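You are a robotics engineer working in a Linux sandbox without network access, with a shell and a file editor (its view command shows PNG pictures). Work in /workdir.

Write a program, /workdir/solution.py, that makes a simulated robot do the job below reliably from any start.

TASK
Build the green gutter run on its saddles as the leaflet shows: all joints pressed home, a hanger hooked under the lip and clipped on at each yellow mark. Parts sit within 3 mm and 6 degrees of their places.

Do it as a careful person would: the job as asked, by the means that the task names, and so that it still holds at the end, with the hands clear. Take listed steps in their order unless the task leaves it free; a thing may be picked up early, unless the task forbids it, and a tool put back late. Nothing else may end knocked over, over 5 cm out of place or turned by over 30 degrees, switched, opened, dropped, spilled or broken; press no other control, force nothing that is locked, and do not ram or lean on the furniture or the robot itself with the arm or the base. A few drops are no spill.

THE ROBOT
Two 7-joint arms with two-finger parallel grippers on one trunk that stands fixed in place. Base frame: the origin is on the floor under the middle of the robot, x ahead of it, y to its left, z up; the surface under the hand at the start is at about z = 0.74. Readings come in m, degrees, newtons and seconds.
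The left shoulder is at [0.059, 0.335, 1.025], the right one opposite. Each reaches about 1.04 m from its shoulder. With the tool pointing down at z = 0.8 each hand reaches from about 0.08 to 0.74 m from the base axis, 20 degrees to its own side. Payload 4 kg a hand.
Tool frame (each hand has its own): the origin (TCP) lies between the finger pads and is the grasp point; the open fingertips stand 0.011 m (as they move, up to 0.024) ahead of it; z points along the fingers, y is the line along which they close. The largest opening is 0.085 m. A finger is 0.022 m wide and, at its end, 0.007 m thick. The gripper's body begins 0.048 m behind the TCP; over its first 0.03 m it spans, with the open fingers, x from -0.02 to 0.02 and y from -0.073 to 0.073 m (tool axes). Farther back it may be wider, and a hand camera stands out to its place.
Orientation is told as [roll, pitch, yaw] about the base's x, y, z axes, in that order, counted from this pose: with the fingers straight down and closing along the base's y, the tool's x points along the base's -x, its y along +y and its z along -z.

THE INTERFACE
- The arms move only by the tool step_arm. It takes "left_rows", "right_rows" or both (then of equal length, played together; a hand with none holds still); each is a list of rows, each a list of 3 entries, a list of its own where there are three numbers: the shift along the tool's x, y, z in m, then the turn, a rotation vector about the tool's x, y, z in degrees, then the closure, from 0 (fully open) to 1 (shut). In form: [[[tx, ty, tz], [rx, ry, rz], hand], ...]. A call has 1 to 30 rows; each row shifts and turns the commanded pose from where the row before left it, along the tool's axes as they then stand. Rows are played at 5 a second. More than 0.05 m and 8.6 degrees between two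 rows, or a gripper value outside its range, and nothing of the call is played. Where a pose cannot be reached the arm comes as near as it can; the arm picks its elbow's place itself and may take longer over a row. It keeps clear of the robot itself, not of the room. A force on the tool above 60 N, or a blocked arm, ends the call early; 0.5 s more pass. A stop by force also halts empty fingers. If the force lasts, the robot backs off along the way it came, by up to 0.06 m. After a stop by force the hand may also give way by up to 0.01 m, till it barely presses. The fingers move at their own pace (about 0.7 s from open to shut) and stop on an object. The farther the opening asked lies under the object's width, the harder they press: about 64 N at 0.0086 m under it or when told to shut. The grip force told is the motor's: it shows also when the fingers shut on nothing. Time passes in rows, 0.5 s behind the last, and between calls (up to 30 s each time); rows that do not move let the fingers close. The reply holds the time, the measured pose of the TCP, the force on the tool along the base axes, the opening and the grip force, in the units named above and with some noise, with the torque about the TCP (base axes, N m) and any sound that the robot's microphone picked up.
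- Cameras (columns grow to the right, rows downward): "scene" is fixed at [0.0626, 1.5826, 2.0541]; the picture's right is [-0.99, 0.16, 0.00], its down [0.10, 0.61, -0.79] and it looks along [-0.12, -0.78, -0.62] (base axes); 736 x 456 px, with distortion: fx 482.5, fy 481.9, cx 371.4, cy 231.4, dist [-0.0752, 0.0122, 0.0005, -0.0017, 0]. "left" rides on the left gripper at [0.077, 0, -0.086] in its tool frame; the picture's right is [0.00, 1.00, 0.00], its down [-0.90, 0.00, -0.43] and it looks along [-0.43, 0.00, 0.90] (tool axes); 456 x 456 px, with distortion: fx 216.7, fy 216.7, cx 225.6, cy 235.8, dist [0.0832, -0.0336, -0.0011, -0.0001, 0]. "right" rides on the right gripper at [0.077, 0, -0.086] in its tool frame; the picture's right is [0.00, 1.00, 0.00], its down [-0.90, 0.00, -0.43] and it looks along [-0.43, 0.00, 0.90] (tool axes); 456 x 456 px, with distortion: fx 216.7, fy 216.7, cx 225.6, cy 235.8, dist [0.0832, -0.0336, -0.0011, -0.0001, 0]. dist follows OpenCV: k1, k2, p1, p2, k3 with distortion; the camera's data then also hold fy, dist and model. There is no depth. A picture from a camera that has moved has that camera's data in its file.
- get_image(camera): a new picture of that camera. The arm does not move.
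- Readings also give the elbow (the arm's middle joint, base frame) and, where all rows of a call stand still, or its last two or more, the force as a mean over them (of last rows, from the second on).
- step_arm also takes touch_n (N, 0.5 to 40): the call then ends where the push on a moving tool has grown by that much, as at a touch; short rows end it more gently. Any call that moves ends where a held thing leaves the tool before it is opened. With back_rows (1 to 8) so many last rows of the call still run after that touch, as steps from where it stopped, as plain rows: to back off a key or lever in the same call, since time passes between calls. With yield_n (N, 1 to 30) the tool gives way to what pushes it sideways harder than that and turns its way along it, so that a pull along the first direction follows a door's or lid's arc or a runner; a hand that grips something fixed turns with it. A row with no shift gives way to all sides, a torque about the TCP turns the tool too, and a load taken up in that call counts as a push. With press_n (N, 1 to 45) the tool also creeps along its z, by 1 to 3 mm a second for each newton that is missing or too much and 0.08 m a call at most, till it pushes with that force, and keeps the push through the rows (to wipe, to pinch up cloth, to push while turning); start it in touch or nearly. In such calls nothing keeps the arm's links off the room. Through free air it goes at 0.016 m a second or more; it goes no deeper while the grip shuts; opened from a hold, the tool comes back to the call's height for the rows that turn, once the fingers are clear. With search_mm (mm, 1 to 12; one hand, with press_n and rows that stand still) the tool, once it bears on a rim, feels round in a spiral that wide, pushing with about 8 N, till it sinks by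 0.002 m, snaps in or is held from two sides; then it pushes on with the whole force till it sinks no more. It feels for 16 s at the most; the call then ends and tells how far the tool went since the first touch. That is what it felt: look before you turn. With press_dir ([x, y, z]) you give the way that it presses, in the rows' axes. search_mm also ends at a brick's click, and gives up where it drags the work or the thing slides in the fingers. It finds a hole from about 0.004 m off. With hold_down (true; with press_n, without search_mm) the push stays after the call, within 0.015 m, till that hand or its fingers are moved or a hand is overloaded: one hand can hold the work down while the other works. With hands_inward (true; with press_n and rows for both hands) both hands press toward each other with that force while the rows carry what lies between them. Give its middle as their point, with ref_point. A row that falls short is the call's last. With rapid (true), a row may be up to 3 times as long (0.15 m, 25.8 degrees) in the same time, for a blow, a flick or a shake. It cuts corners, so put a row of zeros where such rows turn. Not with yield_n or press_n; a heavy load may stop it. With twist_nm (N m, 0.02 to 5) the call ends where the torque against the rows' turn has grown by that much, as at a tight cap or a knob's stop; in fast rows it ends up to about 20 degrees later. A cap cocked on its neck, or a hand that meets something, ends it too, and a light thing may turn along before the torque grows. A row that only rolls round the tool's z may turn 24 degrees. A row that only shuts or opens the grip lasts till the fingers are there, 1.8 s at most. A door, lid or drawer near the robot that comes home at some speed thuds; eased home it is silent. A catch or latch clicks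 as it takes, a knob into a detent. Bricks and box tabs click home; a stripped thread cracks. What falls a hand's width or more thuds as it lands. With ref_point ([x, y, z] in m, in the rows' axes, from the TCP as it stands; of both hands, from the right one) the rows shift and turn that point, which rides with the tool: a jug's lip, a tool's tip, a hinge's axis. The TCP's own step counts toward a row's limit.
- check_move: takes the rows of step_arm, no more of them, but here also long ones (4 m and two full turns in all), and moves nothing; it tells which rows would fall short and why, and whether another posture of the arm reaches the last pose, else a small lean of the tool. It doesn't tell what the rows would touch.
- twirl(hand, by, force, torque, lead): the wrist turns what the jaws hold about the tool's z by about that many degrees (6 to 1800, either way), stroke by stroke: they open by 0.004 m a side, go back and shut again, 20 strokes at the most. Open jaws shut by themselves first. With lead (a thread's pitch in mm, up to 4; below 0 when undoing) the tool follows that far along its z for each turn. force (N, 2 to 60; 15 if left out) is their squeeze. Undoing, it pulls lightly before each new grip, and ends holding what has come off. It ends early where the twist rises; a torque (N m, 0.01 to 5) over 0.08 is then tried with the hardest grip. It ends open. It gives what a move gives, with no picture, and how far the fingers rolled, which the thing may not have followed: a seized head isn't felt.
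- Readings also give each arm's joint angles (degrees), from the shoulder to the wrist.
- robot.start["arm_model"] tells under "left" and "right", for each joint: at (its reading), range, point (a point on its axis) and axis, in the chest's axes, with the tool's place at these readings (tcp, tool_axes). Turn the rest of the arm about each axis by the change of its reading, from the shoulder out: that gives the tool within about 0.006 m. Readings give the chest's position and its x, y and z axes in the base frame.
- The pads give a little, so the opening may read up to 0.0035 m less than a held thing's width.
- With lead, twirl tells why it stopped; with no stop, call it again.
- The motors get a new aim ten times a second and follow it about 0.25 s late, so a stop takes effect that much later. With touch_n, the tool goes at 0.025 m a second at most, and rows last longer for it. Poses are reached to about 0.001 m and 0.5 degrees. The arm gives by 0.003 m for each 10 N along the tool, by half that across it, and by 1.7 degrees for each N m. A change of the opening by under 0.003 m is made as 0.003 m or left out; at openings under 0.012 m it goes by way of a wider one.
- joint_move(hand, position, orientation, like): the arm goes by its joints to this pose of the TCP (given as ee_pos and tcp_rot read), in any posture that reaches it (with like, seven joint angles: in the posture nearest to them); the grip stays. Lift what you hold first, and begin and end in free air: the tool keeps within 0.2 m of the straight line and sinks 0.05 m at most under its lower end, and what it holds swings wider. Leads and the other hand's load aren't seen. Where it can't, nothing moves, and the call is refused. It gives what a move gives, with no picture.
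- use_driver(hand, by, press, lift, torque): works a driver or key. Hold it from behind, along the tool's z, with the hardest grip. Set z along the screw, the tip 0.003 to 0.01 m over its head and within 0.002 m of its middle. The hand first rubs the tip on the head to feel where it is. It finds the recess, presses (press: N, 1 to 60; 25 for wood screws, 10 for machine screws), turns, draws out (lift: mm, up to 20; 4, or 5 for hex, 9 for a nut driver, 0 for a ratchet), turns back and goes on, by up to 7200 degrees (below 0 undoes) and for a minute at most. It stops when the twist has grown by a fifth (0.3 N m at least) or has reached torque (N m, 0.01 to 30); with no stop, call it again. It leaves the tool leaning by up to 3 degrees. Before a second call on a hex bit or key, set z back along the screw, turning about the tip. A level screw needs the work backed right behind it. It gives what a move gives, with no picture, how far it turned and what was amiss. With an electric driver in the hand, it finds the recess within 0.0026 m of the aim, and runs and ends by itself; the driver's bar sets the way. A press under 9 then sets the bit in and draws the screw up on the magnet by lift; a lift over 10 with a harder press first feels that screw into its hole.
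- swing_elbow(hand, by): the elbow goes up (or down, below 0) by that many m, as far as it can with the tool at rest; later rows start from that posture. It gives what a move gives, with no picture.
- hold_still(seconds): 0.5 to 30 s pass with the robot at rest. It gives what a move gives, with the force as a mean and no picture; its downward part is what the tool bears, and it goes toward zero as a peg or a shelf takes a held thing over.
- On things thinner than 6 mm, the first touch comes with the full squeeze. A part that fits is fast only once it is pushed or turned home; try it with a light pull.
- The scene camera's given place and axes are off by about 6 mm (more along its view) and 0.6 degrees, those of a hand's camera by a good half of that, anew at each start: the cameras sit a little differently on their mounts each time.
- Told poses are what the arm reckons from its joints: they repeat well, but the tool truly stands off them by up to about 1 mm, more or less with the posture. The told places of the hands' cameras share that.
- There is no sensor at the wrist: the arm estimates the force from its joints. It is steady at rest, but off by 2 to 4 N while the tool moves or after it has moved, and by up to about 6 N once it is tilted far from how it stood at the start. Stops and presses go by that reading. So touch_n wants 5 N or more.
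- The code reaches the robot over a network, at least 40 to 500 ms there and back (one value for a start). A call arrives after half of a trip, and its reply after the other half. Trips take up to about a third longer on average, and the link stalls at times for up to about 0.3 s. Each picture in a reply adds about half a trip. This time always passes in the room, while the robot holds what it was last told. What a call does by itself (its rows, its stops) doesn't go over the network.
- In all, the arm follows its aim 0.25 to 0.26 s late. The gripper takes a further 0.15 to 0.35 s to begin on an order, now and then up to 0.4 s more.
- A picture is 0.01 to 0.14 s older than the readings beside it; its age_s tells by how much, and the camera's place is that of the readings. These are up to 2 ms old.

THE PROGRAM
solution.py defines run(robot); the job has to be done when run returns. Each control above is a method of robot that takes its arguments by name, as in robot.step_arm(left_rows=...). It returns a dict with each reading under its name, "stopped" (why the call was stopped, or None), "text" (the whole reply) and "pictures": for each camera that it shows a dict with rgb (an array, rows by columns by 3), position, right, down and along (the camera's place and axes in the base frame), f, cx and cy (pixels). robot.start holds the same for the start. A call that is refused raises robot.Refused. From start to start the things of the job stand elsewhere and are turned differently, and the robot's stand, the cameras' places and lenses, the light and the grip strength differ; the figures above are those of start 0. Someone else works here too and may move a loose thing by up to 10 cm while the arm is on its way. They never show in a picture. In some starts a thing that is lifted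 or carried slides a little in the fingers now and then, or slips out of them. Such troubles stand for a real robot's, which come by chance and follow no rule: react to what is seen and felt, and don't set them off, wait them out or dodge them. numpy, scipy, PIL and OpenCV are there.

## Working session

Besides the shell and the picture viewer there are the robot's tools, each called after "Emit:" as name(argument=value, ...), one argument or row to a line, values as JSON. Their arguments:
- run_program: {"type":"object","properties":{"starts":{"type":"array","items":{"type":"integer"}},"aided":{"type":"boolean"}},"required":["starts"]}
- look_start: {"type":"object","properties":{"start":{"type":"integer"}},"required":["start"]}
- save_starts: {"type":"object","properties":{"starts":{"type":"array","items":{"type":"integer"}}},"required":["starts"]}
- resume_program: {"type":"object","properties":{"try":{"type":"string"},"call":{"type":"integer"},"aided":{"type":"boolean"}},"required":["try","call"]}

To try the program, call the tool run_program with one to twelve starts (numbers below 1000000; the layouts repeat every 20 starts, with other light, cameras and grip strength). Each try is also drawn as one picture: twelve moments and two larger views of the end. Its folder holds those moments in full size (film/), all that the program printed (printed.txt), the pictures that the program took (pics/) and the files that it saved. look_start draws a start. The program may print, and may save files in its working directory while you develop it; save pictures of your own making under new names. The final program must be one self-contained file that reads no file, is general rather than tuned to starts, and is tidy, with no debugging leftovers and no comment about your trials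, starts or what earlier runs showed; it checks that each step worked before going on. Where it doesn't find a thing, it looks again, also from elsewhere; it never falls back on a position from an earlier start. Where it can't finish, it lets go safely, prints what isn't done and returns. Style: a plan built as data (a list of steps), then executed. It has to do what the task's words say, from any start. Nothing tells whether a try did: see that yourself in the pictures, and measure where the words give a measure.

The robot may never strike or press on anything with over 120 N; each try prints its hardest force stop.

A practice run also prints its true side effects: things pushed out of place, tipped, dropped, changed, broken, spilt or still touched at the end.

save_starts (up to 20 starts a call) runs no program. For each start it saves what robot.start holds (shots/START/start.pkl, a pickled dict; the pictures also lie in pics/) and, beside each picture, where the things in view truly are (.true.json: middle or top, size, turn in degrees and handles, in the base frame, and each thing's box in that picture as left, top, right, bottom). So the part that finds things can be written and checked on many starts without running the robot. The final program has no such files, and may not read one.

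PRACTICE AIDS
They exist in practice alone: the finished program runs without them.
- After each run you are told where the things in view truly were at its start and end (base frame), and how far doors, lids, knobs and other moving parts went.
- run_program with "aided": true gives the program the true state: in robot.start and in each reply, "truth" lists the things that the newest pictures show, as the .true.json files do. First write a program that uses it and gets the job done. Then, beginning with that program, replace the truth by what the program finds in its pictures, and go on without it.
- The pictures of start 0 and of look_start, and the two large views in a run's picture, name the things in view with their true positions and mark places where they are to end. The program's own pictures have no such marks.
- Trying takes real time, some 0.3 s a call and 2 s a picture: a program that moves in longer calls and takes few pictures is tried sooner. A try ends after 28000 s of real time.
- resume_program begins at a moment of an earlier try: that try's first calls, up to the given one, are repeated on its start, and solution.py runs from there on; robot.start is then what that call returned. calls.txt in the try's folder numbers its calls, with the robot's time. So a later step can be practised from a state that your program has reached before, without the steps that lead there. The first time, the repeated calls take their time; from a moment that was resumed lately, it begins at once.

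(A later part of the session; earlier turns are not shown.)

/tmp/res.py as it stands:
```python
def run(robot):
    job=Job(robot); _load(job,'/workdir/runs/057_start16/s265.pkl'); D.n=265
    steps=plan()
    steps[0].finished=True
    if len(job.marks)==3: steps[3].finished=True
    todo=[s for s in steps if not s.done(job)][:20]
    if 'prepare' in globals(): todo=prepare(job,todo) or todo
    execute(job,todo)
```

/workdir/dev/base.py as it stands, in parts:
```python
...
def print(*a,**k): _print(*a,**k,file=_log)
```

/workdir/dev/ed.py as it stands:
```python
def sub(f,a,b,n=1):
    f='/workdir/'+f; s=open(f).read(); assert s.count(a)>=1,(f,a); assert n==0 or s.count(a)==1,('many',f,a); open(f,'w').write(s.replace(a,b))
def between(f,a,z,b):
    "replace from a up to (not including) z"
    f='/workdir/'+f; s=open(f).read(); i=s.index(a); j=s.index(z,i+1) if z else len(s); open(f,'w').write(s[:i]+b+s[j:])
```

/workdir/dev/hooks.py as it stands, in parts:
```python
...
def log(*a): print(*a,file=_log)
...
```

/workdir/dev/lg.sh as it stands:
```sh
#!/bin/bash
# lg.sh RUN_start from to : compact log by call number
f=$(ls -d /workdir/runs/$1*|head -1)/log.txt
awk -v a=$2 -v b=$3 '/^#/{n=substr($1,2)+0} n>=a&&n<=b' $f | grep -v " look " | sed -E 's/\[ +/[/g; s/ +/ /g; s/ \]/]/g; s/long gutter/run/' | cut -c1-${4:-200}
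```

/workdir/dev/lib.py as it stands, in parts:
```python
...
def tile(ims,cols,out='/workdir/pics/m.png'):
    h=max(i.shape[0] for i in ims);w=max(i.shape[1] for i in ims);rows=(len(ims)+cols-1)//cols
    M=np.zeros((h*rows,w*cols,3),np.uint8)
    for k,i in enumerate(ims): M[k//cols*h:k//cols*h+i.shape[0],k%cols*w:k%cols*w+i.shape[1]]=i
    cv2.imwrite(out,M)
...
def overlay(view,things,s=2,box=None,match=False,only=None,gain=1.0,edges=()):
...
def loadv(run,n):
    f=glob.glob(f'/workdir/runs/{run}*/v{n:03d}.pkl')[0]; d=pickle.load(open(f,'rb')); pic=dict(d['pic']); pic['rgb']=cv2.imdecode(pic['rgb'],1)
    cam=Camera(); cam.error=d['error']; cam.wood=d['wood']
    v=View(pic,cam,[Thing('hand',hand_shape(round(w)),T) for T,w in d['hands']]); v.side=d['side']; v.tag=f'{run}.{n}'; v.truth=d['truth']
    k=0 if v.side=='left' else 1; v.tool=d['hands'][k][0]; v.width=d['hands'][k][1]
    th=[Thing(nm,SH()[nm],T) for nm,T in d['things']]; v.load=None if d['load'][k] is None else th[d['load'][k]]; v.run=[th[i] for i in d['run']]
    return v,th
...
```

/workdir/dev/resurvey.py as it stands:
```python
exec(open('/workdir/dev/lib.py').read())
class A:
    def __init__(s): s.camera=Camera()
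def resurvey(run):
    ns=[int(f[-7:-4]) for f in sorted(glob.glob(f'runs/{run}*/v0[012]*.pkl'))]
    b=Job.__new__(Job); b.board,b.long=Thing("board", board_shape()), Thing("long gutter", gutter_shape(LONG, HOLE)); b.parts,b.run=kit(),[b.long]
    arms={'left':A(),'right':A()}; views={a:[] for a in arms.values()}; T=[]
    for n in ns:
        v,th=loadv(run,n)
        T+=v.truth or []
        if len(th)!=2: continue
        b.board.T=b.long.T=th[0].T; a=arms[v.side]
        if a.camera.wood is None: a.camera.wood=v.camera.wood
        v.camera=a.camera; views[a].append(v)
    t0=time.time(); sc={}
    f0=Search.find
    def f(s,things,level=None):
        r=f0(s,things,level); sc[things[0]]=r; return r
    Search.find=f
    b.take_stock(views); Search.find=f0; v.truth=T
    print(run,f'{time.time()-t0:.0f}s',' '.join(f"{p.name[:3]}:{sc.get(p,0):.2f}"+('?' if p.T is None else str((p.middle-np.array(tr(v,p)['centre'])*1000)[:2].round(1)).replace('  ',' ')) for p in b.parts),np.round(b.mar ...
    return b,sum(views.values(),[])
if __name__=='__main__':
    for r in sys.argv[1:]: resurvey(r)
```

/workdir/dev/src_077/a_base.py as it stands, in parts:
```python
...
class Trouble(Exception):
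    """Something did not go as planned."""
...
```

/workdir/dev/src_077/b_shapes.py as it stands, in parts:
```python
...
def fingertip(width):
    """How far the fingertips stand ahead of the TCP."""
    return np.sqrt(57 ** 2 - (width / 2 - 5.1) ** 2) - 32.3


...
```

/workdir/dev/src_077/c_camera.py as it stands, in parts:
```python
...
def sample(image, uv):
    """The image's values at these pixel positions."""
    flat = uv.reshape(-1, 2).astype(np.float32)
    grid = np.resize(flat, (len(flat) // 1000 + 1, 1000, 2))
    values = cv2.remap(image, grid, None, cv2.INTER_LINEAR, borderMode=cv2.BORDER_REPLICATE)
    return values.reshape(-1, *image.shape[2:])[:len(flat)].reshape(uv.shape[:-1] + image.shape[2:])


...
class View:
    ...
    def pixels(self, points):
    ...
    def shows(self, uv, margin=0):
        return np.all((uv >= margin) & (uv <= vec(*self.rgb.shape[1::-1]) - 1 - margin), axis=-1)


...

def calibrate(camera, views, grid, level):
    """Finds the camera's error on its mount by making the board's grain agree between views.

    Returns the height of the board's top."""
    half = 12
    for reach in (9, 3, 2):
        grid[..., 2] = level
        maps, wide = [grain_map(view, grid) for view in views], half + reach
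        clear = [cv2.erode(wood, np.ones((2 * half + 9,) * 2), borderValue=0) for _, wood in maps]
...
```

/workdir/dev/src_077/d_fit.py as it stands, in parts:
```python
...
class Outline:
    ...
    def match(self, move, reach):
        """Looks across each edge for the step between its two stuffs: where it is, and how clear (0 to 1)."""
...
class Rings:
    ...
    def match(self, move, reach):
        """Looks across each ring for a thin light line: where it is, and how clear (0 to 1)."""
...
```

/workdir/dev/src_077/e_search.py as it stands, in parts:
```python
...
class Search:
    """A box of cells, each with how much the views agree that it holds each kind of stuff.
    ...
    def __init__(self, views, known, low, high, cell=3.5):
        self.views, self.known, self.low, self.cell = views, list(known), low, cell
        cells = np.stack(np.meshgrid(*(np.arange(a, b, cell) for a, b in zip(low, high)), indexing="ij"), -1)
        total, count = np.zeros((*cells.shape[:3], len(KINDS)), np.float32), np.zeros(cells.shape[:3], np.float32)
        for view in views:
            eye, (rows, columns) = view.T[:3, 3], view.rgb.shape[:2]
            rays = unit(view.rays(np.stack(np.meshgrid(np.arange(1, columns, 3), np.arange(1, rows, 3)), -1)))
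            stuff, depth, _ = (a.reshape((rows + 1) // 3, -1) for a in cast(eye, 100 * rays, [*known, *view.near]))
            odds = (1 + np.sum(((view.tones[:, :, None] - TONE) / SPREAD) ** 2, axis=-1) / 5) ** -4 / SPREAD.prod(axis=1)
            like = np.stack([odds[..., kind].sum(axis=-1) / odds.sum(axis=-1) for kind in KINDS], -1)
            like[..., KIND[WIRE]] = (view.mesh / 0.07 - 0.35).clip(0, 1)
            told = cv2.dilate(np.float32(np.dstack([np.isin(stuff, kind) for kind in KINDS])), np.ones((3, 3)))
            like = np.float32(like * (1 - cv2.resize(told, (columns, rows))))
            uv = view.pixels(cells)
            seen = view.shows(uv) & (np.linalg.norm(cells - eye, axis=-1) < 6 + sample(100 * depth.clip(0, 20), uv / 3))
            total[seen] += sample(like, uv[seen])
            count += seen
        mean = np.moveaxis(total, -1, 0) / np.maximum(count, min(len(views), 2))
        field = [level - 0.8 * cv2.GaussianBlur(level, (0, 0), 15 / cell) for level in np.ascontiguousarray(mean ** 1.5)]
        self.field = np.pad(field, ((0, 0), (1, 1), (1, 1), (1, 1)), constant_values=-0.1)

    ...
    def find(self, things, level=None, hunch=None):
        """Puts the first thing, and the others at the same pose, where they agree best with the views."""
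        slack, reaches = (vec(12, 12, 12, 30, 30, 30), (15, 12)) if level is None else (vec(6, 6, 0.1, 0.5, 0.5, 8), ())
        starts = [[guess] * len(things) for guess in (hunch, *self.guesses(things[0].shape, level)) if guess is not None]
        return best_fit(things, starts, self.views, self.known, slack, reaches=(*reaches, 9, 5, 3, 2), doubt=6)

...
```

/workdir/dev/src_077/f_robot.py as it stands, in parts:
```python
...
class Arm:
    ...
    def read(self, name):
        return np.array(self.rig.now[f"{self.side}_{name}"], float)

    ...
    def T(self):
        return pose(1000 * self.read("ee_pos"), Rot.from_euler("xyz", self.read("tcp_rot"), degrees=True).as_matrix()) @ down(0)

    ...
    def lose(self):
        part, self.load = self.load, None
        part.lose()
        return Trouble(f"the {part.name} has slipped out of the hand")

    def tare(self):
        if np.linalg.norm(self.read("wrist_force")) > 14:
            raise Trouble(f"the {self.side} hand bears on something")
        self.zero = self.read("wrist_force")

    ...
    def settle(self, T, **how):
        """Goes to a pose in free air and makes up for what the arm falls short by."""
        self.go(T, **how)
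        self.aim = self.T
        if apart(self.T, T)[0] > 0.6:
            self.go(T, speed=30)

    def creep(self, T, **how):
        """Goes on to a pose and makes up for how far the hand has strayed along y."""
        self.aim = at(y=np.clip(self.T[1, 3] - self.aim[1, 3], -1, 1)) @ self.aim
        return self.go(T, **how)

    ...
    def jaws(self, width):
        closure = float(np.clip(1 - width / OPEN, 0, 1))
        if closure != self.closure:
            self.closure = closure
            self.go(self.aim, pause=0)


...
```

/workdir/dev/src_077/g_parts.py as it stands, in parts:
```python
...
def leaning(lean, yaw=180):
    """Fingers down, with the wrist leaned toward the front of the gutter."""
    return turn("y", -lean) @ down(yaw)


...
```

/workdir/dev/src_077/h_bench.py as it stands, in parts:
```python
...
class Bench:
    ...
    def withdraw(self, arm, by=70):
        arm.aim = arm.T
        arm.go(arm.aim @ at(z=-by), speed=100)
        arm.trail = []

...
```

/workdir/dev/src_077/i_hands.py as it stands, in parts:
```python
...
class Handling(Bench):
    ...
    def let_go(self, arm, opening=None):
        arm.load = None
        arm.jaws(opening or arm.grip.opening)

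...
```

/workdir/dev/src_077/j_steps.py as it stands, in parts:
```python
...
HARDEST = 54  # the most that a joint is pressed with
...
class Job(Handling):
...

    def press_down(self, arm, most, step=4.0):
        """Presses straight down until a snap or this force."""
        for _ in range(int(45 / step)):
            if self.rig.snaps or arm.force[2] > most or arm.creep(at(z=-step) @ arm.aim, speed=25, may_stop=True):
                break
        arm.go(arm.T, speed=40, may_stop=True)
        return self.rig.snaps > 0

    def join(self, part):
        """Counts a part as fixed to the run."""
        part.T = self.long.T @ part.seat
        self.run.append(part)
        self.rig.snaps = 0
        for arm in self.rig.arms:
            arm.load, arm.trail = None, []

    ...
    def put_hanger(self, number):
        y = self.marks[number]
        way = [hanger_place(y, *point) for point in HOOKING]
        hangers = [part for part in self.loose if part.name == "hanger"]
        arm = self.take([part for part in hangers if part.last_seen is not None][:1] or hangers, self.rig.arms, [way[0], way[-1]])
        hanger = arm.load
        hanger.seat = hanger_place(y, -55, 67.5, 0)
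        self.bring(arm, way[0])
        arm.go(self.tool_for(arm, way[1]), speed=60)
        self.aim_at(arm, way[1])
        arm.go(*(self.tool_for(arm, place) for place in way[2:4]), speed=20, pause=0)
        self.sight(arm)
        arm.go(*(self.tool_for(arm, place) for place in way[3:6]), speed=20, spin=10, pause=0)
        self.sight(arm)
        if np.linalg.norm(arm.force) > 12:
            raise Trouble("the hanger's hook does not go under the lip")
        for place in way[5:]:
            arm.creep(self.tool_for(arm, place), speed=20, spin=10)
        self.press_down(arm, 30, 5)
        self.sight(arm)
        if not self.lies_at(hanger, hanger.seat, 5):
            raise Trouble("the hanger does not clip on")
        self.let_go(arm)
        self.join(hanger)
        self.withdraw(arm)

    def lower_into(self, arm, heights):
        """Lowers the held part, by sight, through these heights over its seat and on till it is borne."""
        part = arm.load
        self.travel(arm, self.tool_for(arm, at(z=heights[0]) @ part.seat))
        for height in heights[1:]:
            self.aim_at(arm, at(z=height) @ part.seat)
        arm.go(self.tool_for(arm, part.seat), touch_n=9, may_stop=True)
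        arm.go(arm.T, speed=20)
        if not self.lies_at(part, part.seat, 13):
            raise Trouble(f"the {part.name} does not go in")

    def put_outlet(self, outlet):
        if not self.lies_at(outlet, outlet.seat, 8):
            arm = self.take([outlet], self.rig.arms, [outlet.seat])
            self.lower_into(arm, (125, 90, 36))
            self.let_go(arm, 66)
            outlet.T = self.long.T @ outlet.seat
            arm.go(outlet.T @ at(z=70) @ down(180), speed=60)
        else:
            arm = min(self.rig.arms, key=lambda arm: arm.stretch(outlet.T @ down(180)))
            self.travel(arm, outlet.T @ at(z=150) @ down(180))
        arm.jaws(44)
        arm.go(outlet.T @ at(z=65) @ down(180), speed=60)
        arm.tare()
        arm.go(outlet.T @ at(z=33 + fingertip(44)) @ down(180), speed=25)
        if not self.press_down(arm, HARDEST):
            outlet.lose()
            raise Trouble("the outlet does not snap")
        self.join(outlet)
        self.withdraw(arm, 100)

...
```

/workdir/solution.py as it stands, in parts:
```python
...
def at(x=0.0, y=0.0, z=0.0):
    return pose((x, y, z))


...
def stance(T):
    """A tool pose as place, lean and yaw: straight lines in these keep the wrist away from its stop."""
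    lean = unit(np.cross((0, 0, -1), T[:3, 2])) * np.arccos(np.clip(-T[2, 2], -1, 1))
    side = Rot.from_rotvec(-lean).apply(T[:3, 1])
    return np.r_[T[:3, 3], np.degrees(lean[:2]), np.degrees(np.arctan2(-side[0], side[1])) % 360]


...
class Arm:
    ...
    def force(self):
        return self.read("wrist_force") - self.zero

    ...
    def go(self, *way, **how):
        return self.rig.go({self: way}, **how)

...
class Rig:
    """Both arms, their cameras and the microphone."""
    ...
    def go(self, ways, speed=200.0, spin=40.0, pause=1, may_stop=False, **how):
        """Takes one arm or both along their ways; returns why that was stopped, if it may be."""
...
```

```bash
cd /workdir && for r in 078_start305 077_start17; do n=$(grep -m1 "=== hook and clip on hanger 1" runs/$r/log.txt | grep -o "state [0-9]*" | cut -d' ' -f2); dev/lg.sh $r $((n+16)) $((n+30)) 140; done; cat > /tmp/t.py <<'E'
exec(open('/workdir/dev/lib.py').read())
ims=[]
for n in (109,111,120):
    v,th=loadv('078_start306',n); ims.append(overlay(v,th,2.2,(110,90,350,400),gain=1.3,only=['none']))
tile(ims,3)
E
python3 /tmp/t.py
```

```text
 follow 0.84 [0.2 -0. -0.] hanger [-5. -264.5 106.8] [-0. -30.1 0.1] err[-1. 0.5 -1.2] y-90.0 t31
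 fit 0.35 n38 run [2.5 0.5 44.3] [0. 0. 0.1] moved[-0.2 -0.3 -0.] err[-0.5 -1.5 -0.7] y-90.0 t0
#124 [273] R[-0.8 -264.4 106.][0.2 -30.2 180.5] F[1 1 3] w22.1 d1.1 
 follow 0.89 [0.4 0.5 -0.] hanger [-1.9 -264.4 95.8] [-0.1 -14.9 0.5] err[-0.9 0.6 -1.2] y-90.0 t16
 fit 0.58 n63 run [1.8 0.5 44.3] [0. 0. -0.2] moved[-0.7 -0.1 -0.] err[-0.2 -1.5 -0.7] y-90.0 t0
#126 [274] R[-3.5 -264. 105.9][0.1 -30.3 180.4] F[3 1 2] w22.1 d0.5 
#127 [276] R[1.2 -264.2 99.1][0.3 -23.2 180.2] F[0 -2 2] w22.1 d0.4 
#128 [278] R[6.5 -263.9 97.1][0.2 -19.9 180.2] F[-4 -1 4] w22.1 d3.1 
#129 [279] R[10. -263.8 97.4][0.1 -16.6 180.3] F[-4 0 12] w22.1 d7.8 
--- press_down ['right', 30, 5] real 563
#130 [280] R[8.3 -263.6 95.6][0.1 -16.5 180.3] F[-8 -3 15] w22.1 d10.9 
#131 [282] R[8.5 -263.4 93.4][0.2 -15.3 180.4] F[-6 -1 20] w22.1 d13.7 
#132 [283] R[8.7 -263.6 90.7][0.3 -15.4 180.4] F[-8 -1 23] w22.1 d16.0 
#133 [284] R[8.7 -263.6 90.5][0.3 -15.8 180.4] F[-9 -1 29] w22.1 d20.8 
#134 [286] R[8.7 -263.3 89.9][0.4 -16.2 180.4] F[-11 -2 36] w22.1 d25.2 
#135 [287] R[8.4 -266. 89.9][0.4 -16.1 180.4] F[1 1 1] w22.1 d2.7 
 follow 0.88 [-1.1 -0.4 -0.2] hanger [4.4 -266. 81.4] [0.3 -0.7 0.5] err[-0.6 0. -0.6] y-90.0 t0
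 fit 0.49 n88 run [2.4 -2.3 44.3] [0. 0. 0.1] moved[0.6 -2.7 0.] err[1.4 -0.3 -0.7] y-90.0 t0
#137 [289] R[8.5 -266.7 90.][0.6 -16.1 181.] F[1 0 1] w39.5 d3.4 
 follow 0.76 [0.3 -0.1 -0.1] hanger [-6.1 -263.4 105.5] [0.2 -29.8 0.1] err[-0.1 -0.4 -1.5] y-90.0 t31
 fit 0.45 n40 run [1.7 0.8 44.] [0. 0. -0.2] moved[-0.7 -0.2 -0.] err[-0.3 -0.2 -1.] y-90.0 t0
#115 [245] R[-2.7 -262.8 105.4][-0. -30.5 179.7] F[1 0 2] w21.8 d1.2 
 follow 0.79 [-0.2 0.3 0.2] hanger [-4.4 -262.8 95.] [0.2 -15.2 -0.3] err[-0.4 0.2 -1.] y-90.0 t16
 fit 0.58 n91 run [0.3 1. 44.] [0. 0. -0.4] moved[-1.4 0.1 -0.] err[0.3 -1. -1.] y-90.0 t2
#117 [246] R[-5.2 -264.5 105.8][0. -30.8 179.6] F[2 1 -1] w21.8 d1.2 
#118 [248] R[0.2 -263.7 99.][-0. -23.4 179.7] F[0 -1 1] w21.8 d1.0 
#119 [250] R[5.2 -263.1 96.8][-0. -19.9 179.6] F[0 -2 6] w21.8 d3.2 
#120 [251] R[6.9 -263. 95.9][-0. -16.5 179.6] F[-5 -1 11] w21.8 d6.5 
--- press_down ['right', 30, 5] real 378
#121 [252] R[7. -263.1 95.5][-0.1 -16.5 179.8] F[-6 -1 18] w21.8 d11.1 
#122 [254] R[7.8 -263. 90.7][-0.1 -15.4 179.7] F[-3 -1 20] w21.8 d11.3 
#123 [255] R[7.7 -263. 90.5][-0.1 -15.7 179.8] F[-5 -1 27] w21.8 d16.1 
#124 [256] R[7.8 -263.2 90.][0. -16.1 179.8] F[-8 -1 35] w21.8 d20.6 
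#125 [258] R[7.8 -265.9 90.2][0.1 -15.9 179.9] F[-1 1 1] w21.8 d2.7 
 follow 0.72 [-0.4 -0.4 -0.2] hanger [3.1 -265.9 81.] [0.1 -0.4 -0.1] err[-0.9 0.1 -1.] y-90.0 t0
 fit 0.56 n85 run [1.4 -2. 44.] [0. 0. -0.] moved[1.1 -3. 0.] err[0.4 -0. -1.] y-90.0 t0
#127 [260] R[7.6 -266.4 90.2][0.2 -16.4 179.9] F[0 -1 0] w39.8 d3.2 
#128 [261] R[-12.2 -266.8 157.5][0.1 -16.4 179.8] F[0 -1 -3] w39.8 d0.2 
=== hook and clip on hanger 2 (state 128)
--- put_hanger [1] real 396
--- take [] real 396
```

View /workdir/pics/m.png

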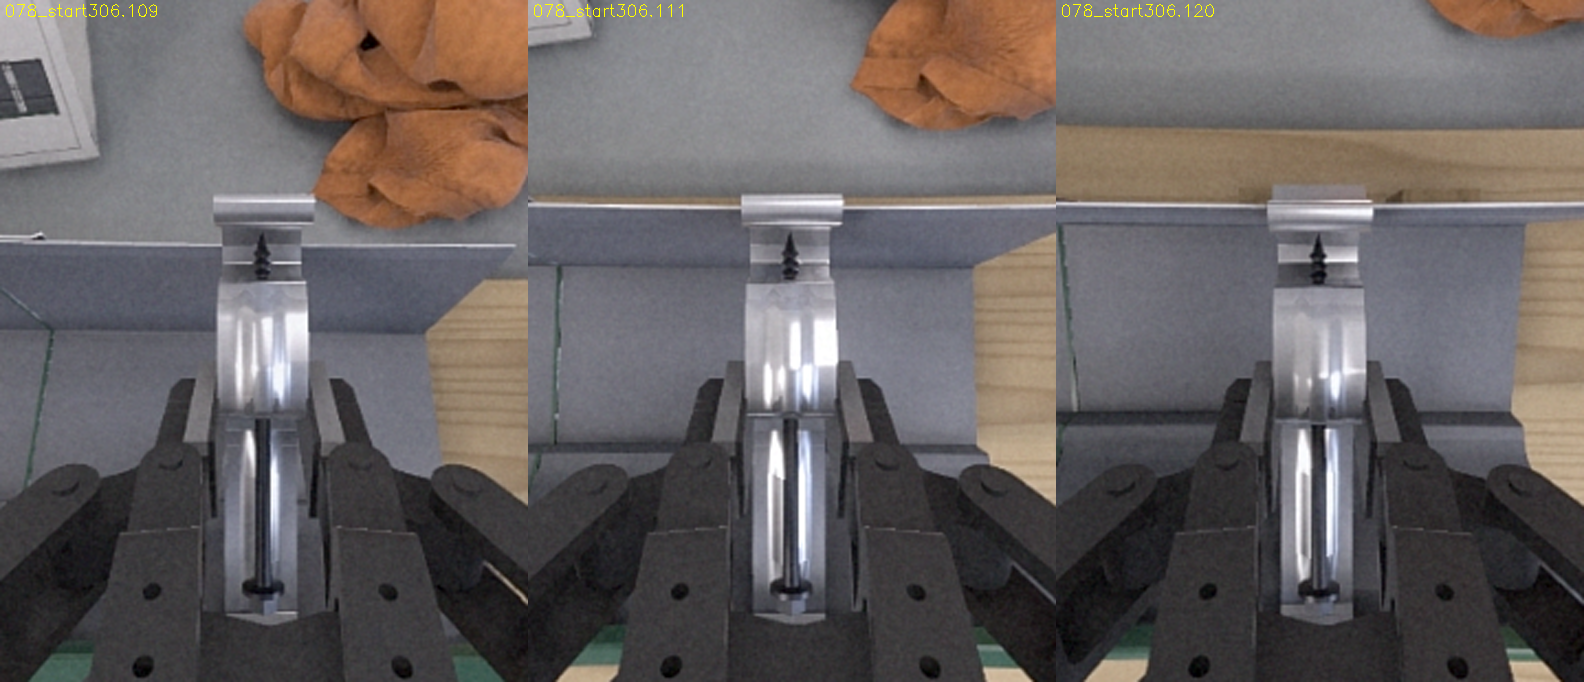

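```bash
cd /workdir && cat > /tmp/st.py <<'E'
import glob,re,numpy as np
for f in sorted(glob.glob('runs/07[78]*/log.txt')+glob.glob('runs/062*/log.txt')):
    L=open(f).read().split('\n'); out=[]
    for i,l in enumerate(L):
        if l.startswith('--- press_down') and ', 30' in l:
            rows=[]
            for k in range(i-2,i+12):
                m=re.match(r'#\d+ \[\d+\] ([LR])\[(.*?)\]\[(.*?)\] F\[(.*?)\]',L[k])
                if m: rows.append([float(x) for g in m.groups()[1:] for x in g.split()])
                elif 'look' in L[k]: break
            r=np.array(rows); zf=r[-1,2]; k=np.argmax(r[:,2]<zf+1.5)
            out.append(f"{m.group(1) if m else ''}drop{r[1,2]-zf:4.1f} F{r[k-1,8]:3.0f}>{r[k,8]:3.0f} Fx{r[k-1,6]:3.0f} end{r[-2,6]:3.0f}")
    print(f.split('/')[1],' | '.join(out))
E
python3 /tmp/st.py; cat > /tmp/t.py <<'E'
exec(open('/workdir/dev/resurvey.py').read().split("if __name__")[0].replace("def f(s,things,level=None):\n        r=f0(s,things,level)","def f(s,things,level=None,hunch=None):\n        r=f0(s,things,level)"))
import resource,tracemalloc
print(resource.getrusage(0).ru_maxrss/1024)
f0=Search.__init__
def g(s,*a,**k):
    print('before',resource.getrusage(0).ru_maxrss/1024); f0(s,*a,**k); print('after',resource.getrusage(0).ru_maxrss/1024,s.field.shape,s.field.dtype)
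Search.__init__=g
b,v=resurvey('078_start311'); print(resource.getrusage(0).ru_maxrss/1024)
Search(v[:4],[],b.long.T[:3,3]-(190,190,50),b.long.T[:3,3]+(190,190,125)).find([b.parts[0]]); print(resource.getrusage(0).ru_maxrss/1024)
E
python3 /tmp/t.py
```

```text
062_start10 drop 1.2 F  5>  4 Fx  3 end -3 | drop 1.3 F  5>  4 Fx -1 end-10 | drop 1.0 F  5>  5 Fx  0 end -7
062_start11 drop 6.7 F 24> 30 Fx -5 end -8 | drop 0.8 F  5>  4 Fx -1 end-10 | drop 0.4 F  3>  0 Fx  0 end -9
062_start13 drop 6.5 F 22> 28 Fx -5 end-11 | drop 0.7 F  4>  3 Fx -2 end-10 | drop 1.0 F  5>  5 Fx  0 end-10
062_start19 drop 6.6 F 16> 20 Fx -9 end -9 | drop 0.9 F  3>  2 Fx -3 end-11 | drop 1.9 F  2>  9 Fx -3 end-16
062_start9 drop 6.7 F 22> 24 Fx -4 end -5 | drop 1.1 F  4>  3 Fx -5 end-14 | drop 0.3 F  4>  3 Fx -1 end-13
077_start17 drop 5.7 F 18> 20 Fx -6 end -8 | drop 0.8 F  6>  2 Fx -3 end -7 | drop 0.9 F  8>  6 Fx  0 end -5
077_start200 drop 0.4 F  4>  6 Fx  3 end -4 | drop 0.9 F  3>  3 Fx -1 end-11 | drop 1.2 F  2>  1 Fx -2 end -9
077_start301 drop 7.1 F 17> 25 Fx -3 end -8 | drop 1.4 F  3>  2 Fx -2 end-10 | drop 1.4 F  6>  5 Fx -2 end-12
077_start303 drop 6.1 F 14> 20 Fx -3 end -8 | drop 0.8 F  6>  4 Fx -2 end-12 | drop 0.8 F  5>  4 Fx -1 end-10
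078_start302 drop 8.0 F 16> 18 Fx -6 end -9 | drop 0.7 F  3>  0 Fx -4 end-15 | drop 0.6 F  5>  2 Fx -3 end-15
078_start304 drop 7.1 F 20> 22 Fx -5 end-10 | drop 0.9 F  5>  6 Fx -1 end -6 | drop 1.0 F  4>  5 Fx -1 end -7
078_start305 drop 7.5 F 20> 23 Fx -6 end-11 | drop 1.1 F  3>  1 Fx -2 end-15 | drop 1.2 F  7>  5 Fx -4 end-10
078_start306 drop 0.4 F  6> 12 Fx -5 end-13
078_start307 drop 7.2 F 24> 20 Fx -7 end -5 | drop 4.3 F 14> 20 Fx -3 end-10 | drop 3.5 F 15> 20 Fx -2 end-10
078_start308 drop 7.1 F 15> 17 Fx -7 end-13 | drop 1.3 F  5>  2 Fx -5 end -8 | drop 1.7 F  4> 11 Fx -2 end-12
078_start309 drop 6.3 F 16> 18 Fx -7 end-10 | drop 5.9 F 10> 17 Fx -4 end-11 | drop 2.2 F 14> 22 Fx -5 end-10
078_start310 drop 6.5 F 12> 10 Fx -3 end-11 | drop 0.4 F  6>  3 Fx -2 end -8 | drop 0.8 F  5>  4 Fx -2 end-10
078_start311 
078_start312 drop 7.4 F 20> 22 Fx -5 end-10 | drop 4.0 F  4>  9 Fx -2 end -9 | drop 1.6 F  6> 11 Fx -1 end-10
93.76171875
before 262.94140625
after 473.67578125 (5, 122, 277, 36) float32
078_start311 37s joi:0.44[-0.2 0.6] sho:0.67[0.5 0.7] han:0.72[0.7 0.8] han:0.70[0.9 0.3] han:0.79[1.1 0. ] out:0.77[0.5 0.2] str:0.83[0.5 0.3] lef:0.00[ 0.9 -0.8] rig:0.00[0.4 0.8] [-74.9 114.9]
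473.67578125
before 473.67578125
after 473.67578125 (5, 111, 111, 52) float32
473.67578125
```

```bash
cd /workdir && cat > /tmp/h.py <<'E'
np.set_printoptions(suppress=True,precision=1,linewidth=200)
def show(a,t=''):
    s=stance(a.T); print(t,s[:3]-(570,100,788),s[3:],a.force.round(),a.rig.now.get('stopped'),file=open('log.txt','a'))
def tru(robot,side,name):
    r=robot.get_image(camera=side)
    print([(np.round(np.array(u['centre'])*1000-(570,100,788)),u.get('tilt')) for u in r['truth'] if name in u['name'] and u['centre'][2]>0.8],file=open('log.txt','a'))
E
cat > /tmp/x.py <<'E'
def run(robot):
    rig=Rig(robot); a=rig.right; a.closure=1.0
    show(a)
    for k in range(8):
        if a.force[2]>47: break
        a.go(at(z=-4)@a.aim,speed=25,may_stop=True); show(a)
    tru(robot,'right','hanger')
E
(cat src/[a-f]_*.py | grep -v first_views; cat /tmp/h.py /tmp/x.py) > solution.py; sed -n 110,119p runs/078_start306/calls.txt
```

```text
110 249.4 s step_arm
111 249.7 s get_image
112 251.2 s step_arm
113 253.0 s step_arm
114 254.6 s step_arm
115 256.2 s step_arm
116 257.6 s step_arm
117 258.9 s step_arm
118 260.3 s step_arm
119 261.9 s step_arm
```

Emit:
resume_program(
  try="078_start306",
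  call=115,
  aided=true,
)

```text
start 306: the program ran to its end; ended at 266 s after 9 calls; force stops 0; side effects: run hanger is still touched; picture: runs/079_start306/film.png
truly, at the start (base frame, m): long green gutter middle [0.571, 0.1, 0.833], turned -90.0 degrees; hidden hanger middle [0.423, 0.09, 0.773], turned -132.0 degrees; hidden hanger middle [0.407, 0.015, 0.773], turned -90.0 degrees; hidden hanger middle [0.407, -0.06, 0.773], turned -90.0 degrees; wire leaf strainer middle [0.334, 0.194, 0.789], turned 83.0 degrees; green slip joiner middle [0.407, -0.156, 0.799], turned 0.0 degrees; short green gutter middle [0.407, -0.33, 0.797], turned 0.0 degrees; green left-hand end cap middle [0.572, 0.367, 0.8], turned -180.0 degrees; green right-hand end cap middle [0.572, -0.365, 0.8], turned 0.0 degrees; drop outlet middle [0.466, 0.181, 0.768], turned 89.0 degrees; clip middle [0.471, 0.048, 0.774], turned to -6.0 degrees (shut -6.0, open 25.0); gutter kit board middle [0.5, 0.0, 0.768], turned -90.0 degrees
truly, at the end (base frame, m): long green gutter middle [0.572, 0.101, 0.833], turned -90.0 degrees; hidden hanger middle [0.423, 0.089, 0.773], turned -132.0 degrees; hidden hanger middle [0.407, 0.015, 0.773], turned -90.0 degrees; hidden hanger middle [0.575, -0.164, 0.87], turned -90.0 degrees; wire leaf strainer middle [0.334, 0.194, 0.789], turned 83.0 degrees; green slip joiner middle [0.573, -0.06, 0.831], turned 0.0 degrees; short green gutter middle [0.573, -0.156, 0.833], turned 0.0 degrees; green left-hand end cap middle [0.572, 0.367, 0.8], turned -180.0 degrees; green right-hand end cap middle [0.572, -0.366, 0.8], turned 0.0 degrees; drop outlet middle [0.466, 0.181, 0.768], turned 90.0 degrees; clip middle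 [0.639, -0.164, 0.87], turned to -1.2 degrees (shut -6.0, open 25.0); gutter kit board middle [0.5, 0.0, 0.768], turned -90.0 degrees; gutter leaflet middle [0.834, 0.168, 0.873], turned -80.0 degrees; orange crew t-shirt middle [0.833, -0.303, 0.784], its own corners (two of the hem, then the upper outer ends) [[0.927, -0.295, 0.743], [0.823, -0.322, 0.742], [0.914, -0.174, 0.752], [0.902, -0.362, 0.741]], the middle of its top edge [0.723, -0.271, 0.744], 12% lying open
truly, parts that move: clip turns from -6 (shut) to 25 (open) degrees: -6 at the start, -6 to -1.2 on the way, -1.2 at the end
```

```bash
cd /workdir && cat runs/079_start306/log.txt; cat > /tmp/x.py <<'E'
def run(robot):
    rig=Rig(robot); a=rig.right; a.closure=1.0
    show(a)
    for k in range(10):
        if a.force[2]>47: break
        a.go(at(x=np.clip(0.6*a.force[0],-3,3),z=-4)@a.aim,speed=25,may_stop=True); show(a)
    tru(robot,'right','hanger')
E
(cat src/[a-f]_*.py | grep -v first_views; cat /tmp/h.py /tmp/x.py) > solution.py
```

```text
 [  10.3 -265.2   94.8] [ -0.  -15.8 180.2] [-4. -0. 10.] None
 [  10.3 -265.2   94.6] [ -0.  -15.6 180.2] [-5. -1. 17.] None
 [  10.3 -265.1   94.5] [ -0.  -15.6 180.2] [-7. -2. 23.] None
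 [  10.4 -265.    94.4] [ -0.  -15.5 180.2] [-8. -3. 28.] None
 [  10.9 -264.6   88. ] [ -0.1 -15.  180.1] [-5. -2. 24.] None
 [  10.8 -264.6   87.9] [ -0.1 -15.2 180.1] [-6. -3. 31.] None
 [  10.8 -264.5   87.8] [ -0.1 -15.4 180.1] [-8. -3. 37.] None
 [  10.8 -264.5   87.7] [ -0.1 -15.6 180.1] [-10.  -4.  44.] None
 [  13.1 -264.3   74.2] [  0.  -15.7 180.1] [-3. -1. 27.] None
[(array([   5., -264.,   82.]), 0)]
```

Emit:
resume_program(
  try="078_start306",
  call=115,
  aided=true,
)

```text
start 306: the program ran to its end; ended at 268 s after 11 calls; force stops 0; side effects: run hanger is still touched; picture: runs/080_start306/film.png
truly, at the start (base frame, m): long green gutter middle [0.571, 0.1, 0.833], turned -90.0 degrees; hidden hanger middle [0.423, 0.09, 0.773], turned -132.0 degrees; hidden hanger middle [0.407, 0.015, 0.773], turned -90.0 degrees; hidden hanger middle [0.407, -0.06, 0.773], turned -90.0 degrees; wire leaf strainer middle [0.334, 0.194, 0.789], turned 83.0 degrees; green slip joiner middle [0.407, -0.156, 0.799], turned 0.0 degrees; short green gutter middle [0.407, -0.33, 0.797], turned 0.0 degrees; green left-hand end cap middle [0.572, 0.367, 0.8], turned -180.0 degrees; green right-hand end cap middle [0.572, -0.365, 0.8], turned 0.0 degrees; drop outlet middle [0.466, 0.181, 0.768], turned 89.0 degrees; clip middle [0.471, 0.048, 0.774], turned to -6.0 degrees (shut -6.0, open 25.0); gutter kit board middle [0.5, 0.0, 0.768], turned -90.0 degrees
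truly, at the end (base frame, m): long green gutter middle [0.571, 0.102, 0.833], turned -90.0 degrees; hidden hanger middle [0.423, 0.089, 0.773], turned -132.0 degrees; hidden hanger middle [0.407, 0.015, 0.773], turned -90.0 degrees; hidden hanger middle [0.575, -0.164, 0.87], turned -90.0 degrees; wire leaf strainer middle [0.334, 0.194, 0.789], turned 83.0 degrees; green slip joiner middle [0.572, -0.059, 0.831], turned 0.0 degrees; short green gutter middle [0.572, -0.156, 0.833], turned 0.0 degrees; green left-hand end cap middle [0.572, 0.367, 0.8], turned -180.0 degrees; green right-hand end cap middle [0.572, -0.366, 0.8], turned 0.0 degrees; drop outlet middle [0.466, 0.181, 0.768], turned 89.0 degrees; clip middle [0.639, -0.163, 0.87], turned to -1.2 degrees (shut -6.0, open 25.0); gutter kit board middle [0.5, 0.0, 0.768], turned -90.0 degrees; gutter leaflet middle [0.834, 0.168, 0.873], turned -80.0 degrees; orange crew t-shirt middle [0.833, -0.303, 0.784], its own corners (two of the hem, then the upper outer ends) [[0.927, -0.295, 0.743], [0.823, -0.322, 0.742], [0.914, -0.174, 0.752], [0.902, -0.362, 0.741]], the middle of its top edge [0.723, -0.271, 0.744], 12% lying open
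truly, parts that move: clip turns from -6 (shut) to 25 (open) degrees: -6 at the start, -6 to 2.5 on the way, -1.2 at the end
```

```bash
cd /workdir && cat runs/080_start306/log.txt
```

```text
 [  10.3 -265.2   94.8] [ -0.  -15.8 180.2] [-4. -0. 10.] None
 [  10.2 -265.2   94.6] [ -0.  -15.7 180.2] [-0. -1. 16.] None
 [  10.2 -265.1   94.5] [ -0.  -15.6 180.2] [-3. -2. 22.] None
 [  10.2 -265.1   94.4] [ -0.1 -15.7 180.1] [ 0. -2. 26.] None
 [  10.4 -264.9   93.8] [ -0.1 -16.  180.1] [-2. -3. 32.] None
 [   9.5 -264.5   87.1] [ -0.1 -15.9 180.1] [ 1. -2. 27.] None
 [   9.5 -264.4   87.1] [ -0.1 -16.  180.1] [-4. -2. 34.] None
 [   9.7 -264.7   81.8] [  0.  -16.3 180.1] [ 1. -2. 31.] None
 [   9.4 -264.5   80.4] [  0.  -16.6 180.1] [-1. -2. 36.] None
 [   9.8 -264.4   72.5] [  0.  -16.2 180.1] [ 2. -1. 29.] None
 [   9.8 -264.4   72.2] [  0.1 -16.4 180.2] [-3. -2. 36.] None
[(array([   5., -264.,   82.]), 0)]
```

```bash
cd /workdir && cat > /tmp/e.py <<'E'
exec(open('/workdir/dev/ed.py').read())
between('src/j_steps.py','    def press_down','    def join','''    def press_down(self, arm, is_home):
        """Presses straight down, harder and harder, until a part is home. Returns whether it is."""
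        start = arm.aim
        for _ in range(14):
            if is_home() or arm.force[2] > HARDEST or arm.go(at(z=-4) @ arm.aim, speed=25, may_stop=True):
                break
        home = is_home()
        arm.go(start, speed=60, may_stop=True)
        return home

''')
between('src/j_steps.py','        self.press_down(arm, 30, 5)','    def lower_into','''        arm.creep(at(z=-5) @ arm.aim, speed=25)
        self.let_go(arm)
        self.press_clip(arm, hanger)

    def press_clip(self, arm, hanger):
        """Presses a hooked hanger's clip down over the back wall with the shut fingertips, which also feel its height."""
        hanger.T = self.long.T @ hanger.seat
        top = hanger.T @ at(61, 0, 30) @ leaning(15) @ at(z=-fingertip(0))
        self.withdraw(arm, 50)
        arm.jaws(0)
        arm.settle(at(z=20) @ top, speed=100)
        arm.tare()
        arm.go(at(z=-4) @ top, speed=25)
        clipped = self.press_down(arm, lambda: arm.force[2] > 18 and abs(arm.T[2, 3] - top[2, 3]) < 2.5)
        self.withdraw(arm, 60)
        if not clipped:
            hanger.lose()
            raise Trouble("the hanger does not clip on")
        self.join(hanger)

''')
sub('src/j_steps.py','if not self.press_down(arm, HARDEST):','if not self.press_down(arm, lambda: self.rig.snaps > 0):')
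sub('src/e_search.py','''        cells = np.stack(np.meshgrid(*(np.arange(a, b, cell) for a, b in zip(low, high)), indexing="ij"), -1)
''','''        cells = np.stack(np.meshgrid(*(np.arange(a, b, cell, np.float32) for a, b in zip(low, high)), indexing="ij"), -1)
''')
sub('src/e_search.py','''            uv = view.pixels(cells)
            seen = view.shows(uv) & (np.linalg.norm(cells - eye, axis=-1) < 6 + sample(100 * depth.clip(0, 20), uv / 3))
            total[seen] += sample(like, uv[seen])
            count += seen
''','''            for k, slab in enumerate(cells):
                uv = view.pixels(slab)
                seen = view.shows(uv) & (np.linalg.norm(slab - eye, axis=-1) < 6 + sample(100 * depth.clip(0, 20), uv / 3))
                total[k] += seen[..., None] * sample(like, uv)
                count[k] += seen
''')
E
python3 /tmp/e.py; cat > /tmp/t.py <<'E'
exec(open('/workdir/dev/resurvey.py').read().split("if __name__")[0].replace("def f(s,things,level=None):\n        r=f0(s,things,level)","def f(s,things,level=None,hunch=None):\n        r=f0(s,things,level)"))
import resource,tracemalloc
def m(): return round(resource.getrusage(0).ru_maxrss/1024)
def wrap(o,n):
    f0=o[n] if isinstance(o,dict) else getattr(o,n)
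    def g(*a,**k):
        b=m(); t=time.time(); r=f0(*a,**k)
        if m()>b+2: print(n,b,m(),round(time.time()-t,1))
        return r
    o.__setitem__(n,g) if isinstance(o,dict) else setattr(o,n,g)
wrap(Search,'__init__'); wrap(Search,'guesses'); wrap(globals(),'calibrate'); wrap(globals(),'fit'); wrap(globals(),'cast')
b,v=resurvey('078_start311'); print(m())
Search(v[:4],[],b.long.T[:3,3]-(190,190,50),b.long.T[:3,3]+(190,190,125)).find([b.parts[0]]); print(m())
E
python3 /tmp/t.py
```

```text
calibrate 225 261 6.2
cast 261 265 0.1
__init__ 261 405 7.4
078_start311 40s joi:0.44[-0.2 0.6] sho:0.67[0.5 0.7] han:0.72[0.7 0.8] han:0.70[0.9 0.3] han:0.79[1.1 0. ] out:0.77[0.5 0.2] str:0.82[0.6 0.3] lef:0.00[ 0.9 -0.8] rig:0.00[0.4 0.8] [-74.9 114.9]
405
405
```

```bash
cd /workdir; ls; wc -l src/*.py; ls runs | tail -20; cat build.sh; cat dev/mkres.sh
```

```text
__pycache__
build.sh
dev
pics
runs
shots
solution.py
src
start0
tab.py
tab.txt
tab2.py
    89 src/a_base.py
   160 src/b_shapes.py
   141 src/c_camera.py
   235 src/d_fit.py
    89 src/e_search.py
   213 src/f_robot.py
   104 src/g_parts.py
   267 src/h_bench.py
   264 src/i_hands.py
   454 src/j_steps.py
  2016 total
075_start200
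076_start200
076_start301
076_start303
077_start17
077_start200
077_start301
077_start303
078_start302
078_start304
078_start305
078_start306
078_start307
078_start308
078_start309
078_start310
078_start311
078_start312
079_start306
080_start306
#!/bin/bash
cd /workdir
if [ "$1" = final ]; then cat src/[a-y]_*.py | grep -v "# DEV" > solution.py
else (cat src/[a-y]_*.py; echo "STEPS_LOGGED='survey find_board read_marks centre_run take seek squeeze press_down relay recover put_down free_up hold inspect set_down'.split()"; cat dev/hooks.py; [ -n "$1" ] && cat $1) > solution.py; fi
python3 -m py_compile solution.py
#!/bin/bash
# mkres.sh RUN_startS STATE [nsteps] [extra.py] : build a solution that resumes at that state
cat > /tmp/res.py <<E
def run(robot):
    job=Job(robot); _load(job,'/workdir/runs/$1/s$(printf %03d $2).pkl'); D.n=$2
    steps=plan()
    steps[0].finished=True
    if len(job.marks)==3: steps[3].finished=True
    todo=[s for s in steps if not s.done(job)][:${3:-20}]
    if 'prepare' in globals(): todo=prepare(job,todo) or todo
    execute(job,todo)
E
[ -n "$4" ] && cat $4 >> /tmp/res.py
cd /workdir; ./build.sh /tmp/res.py
```

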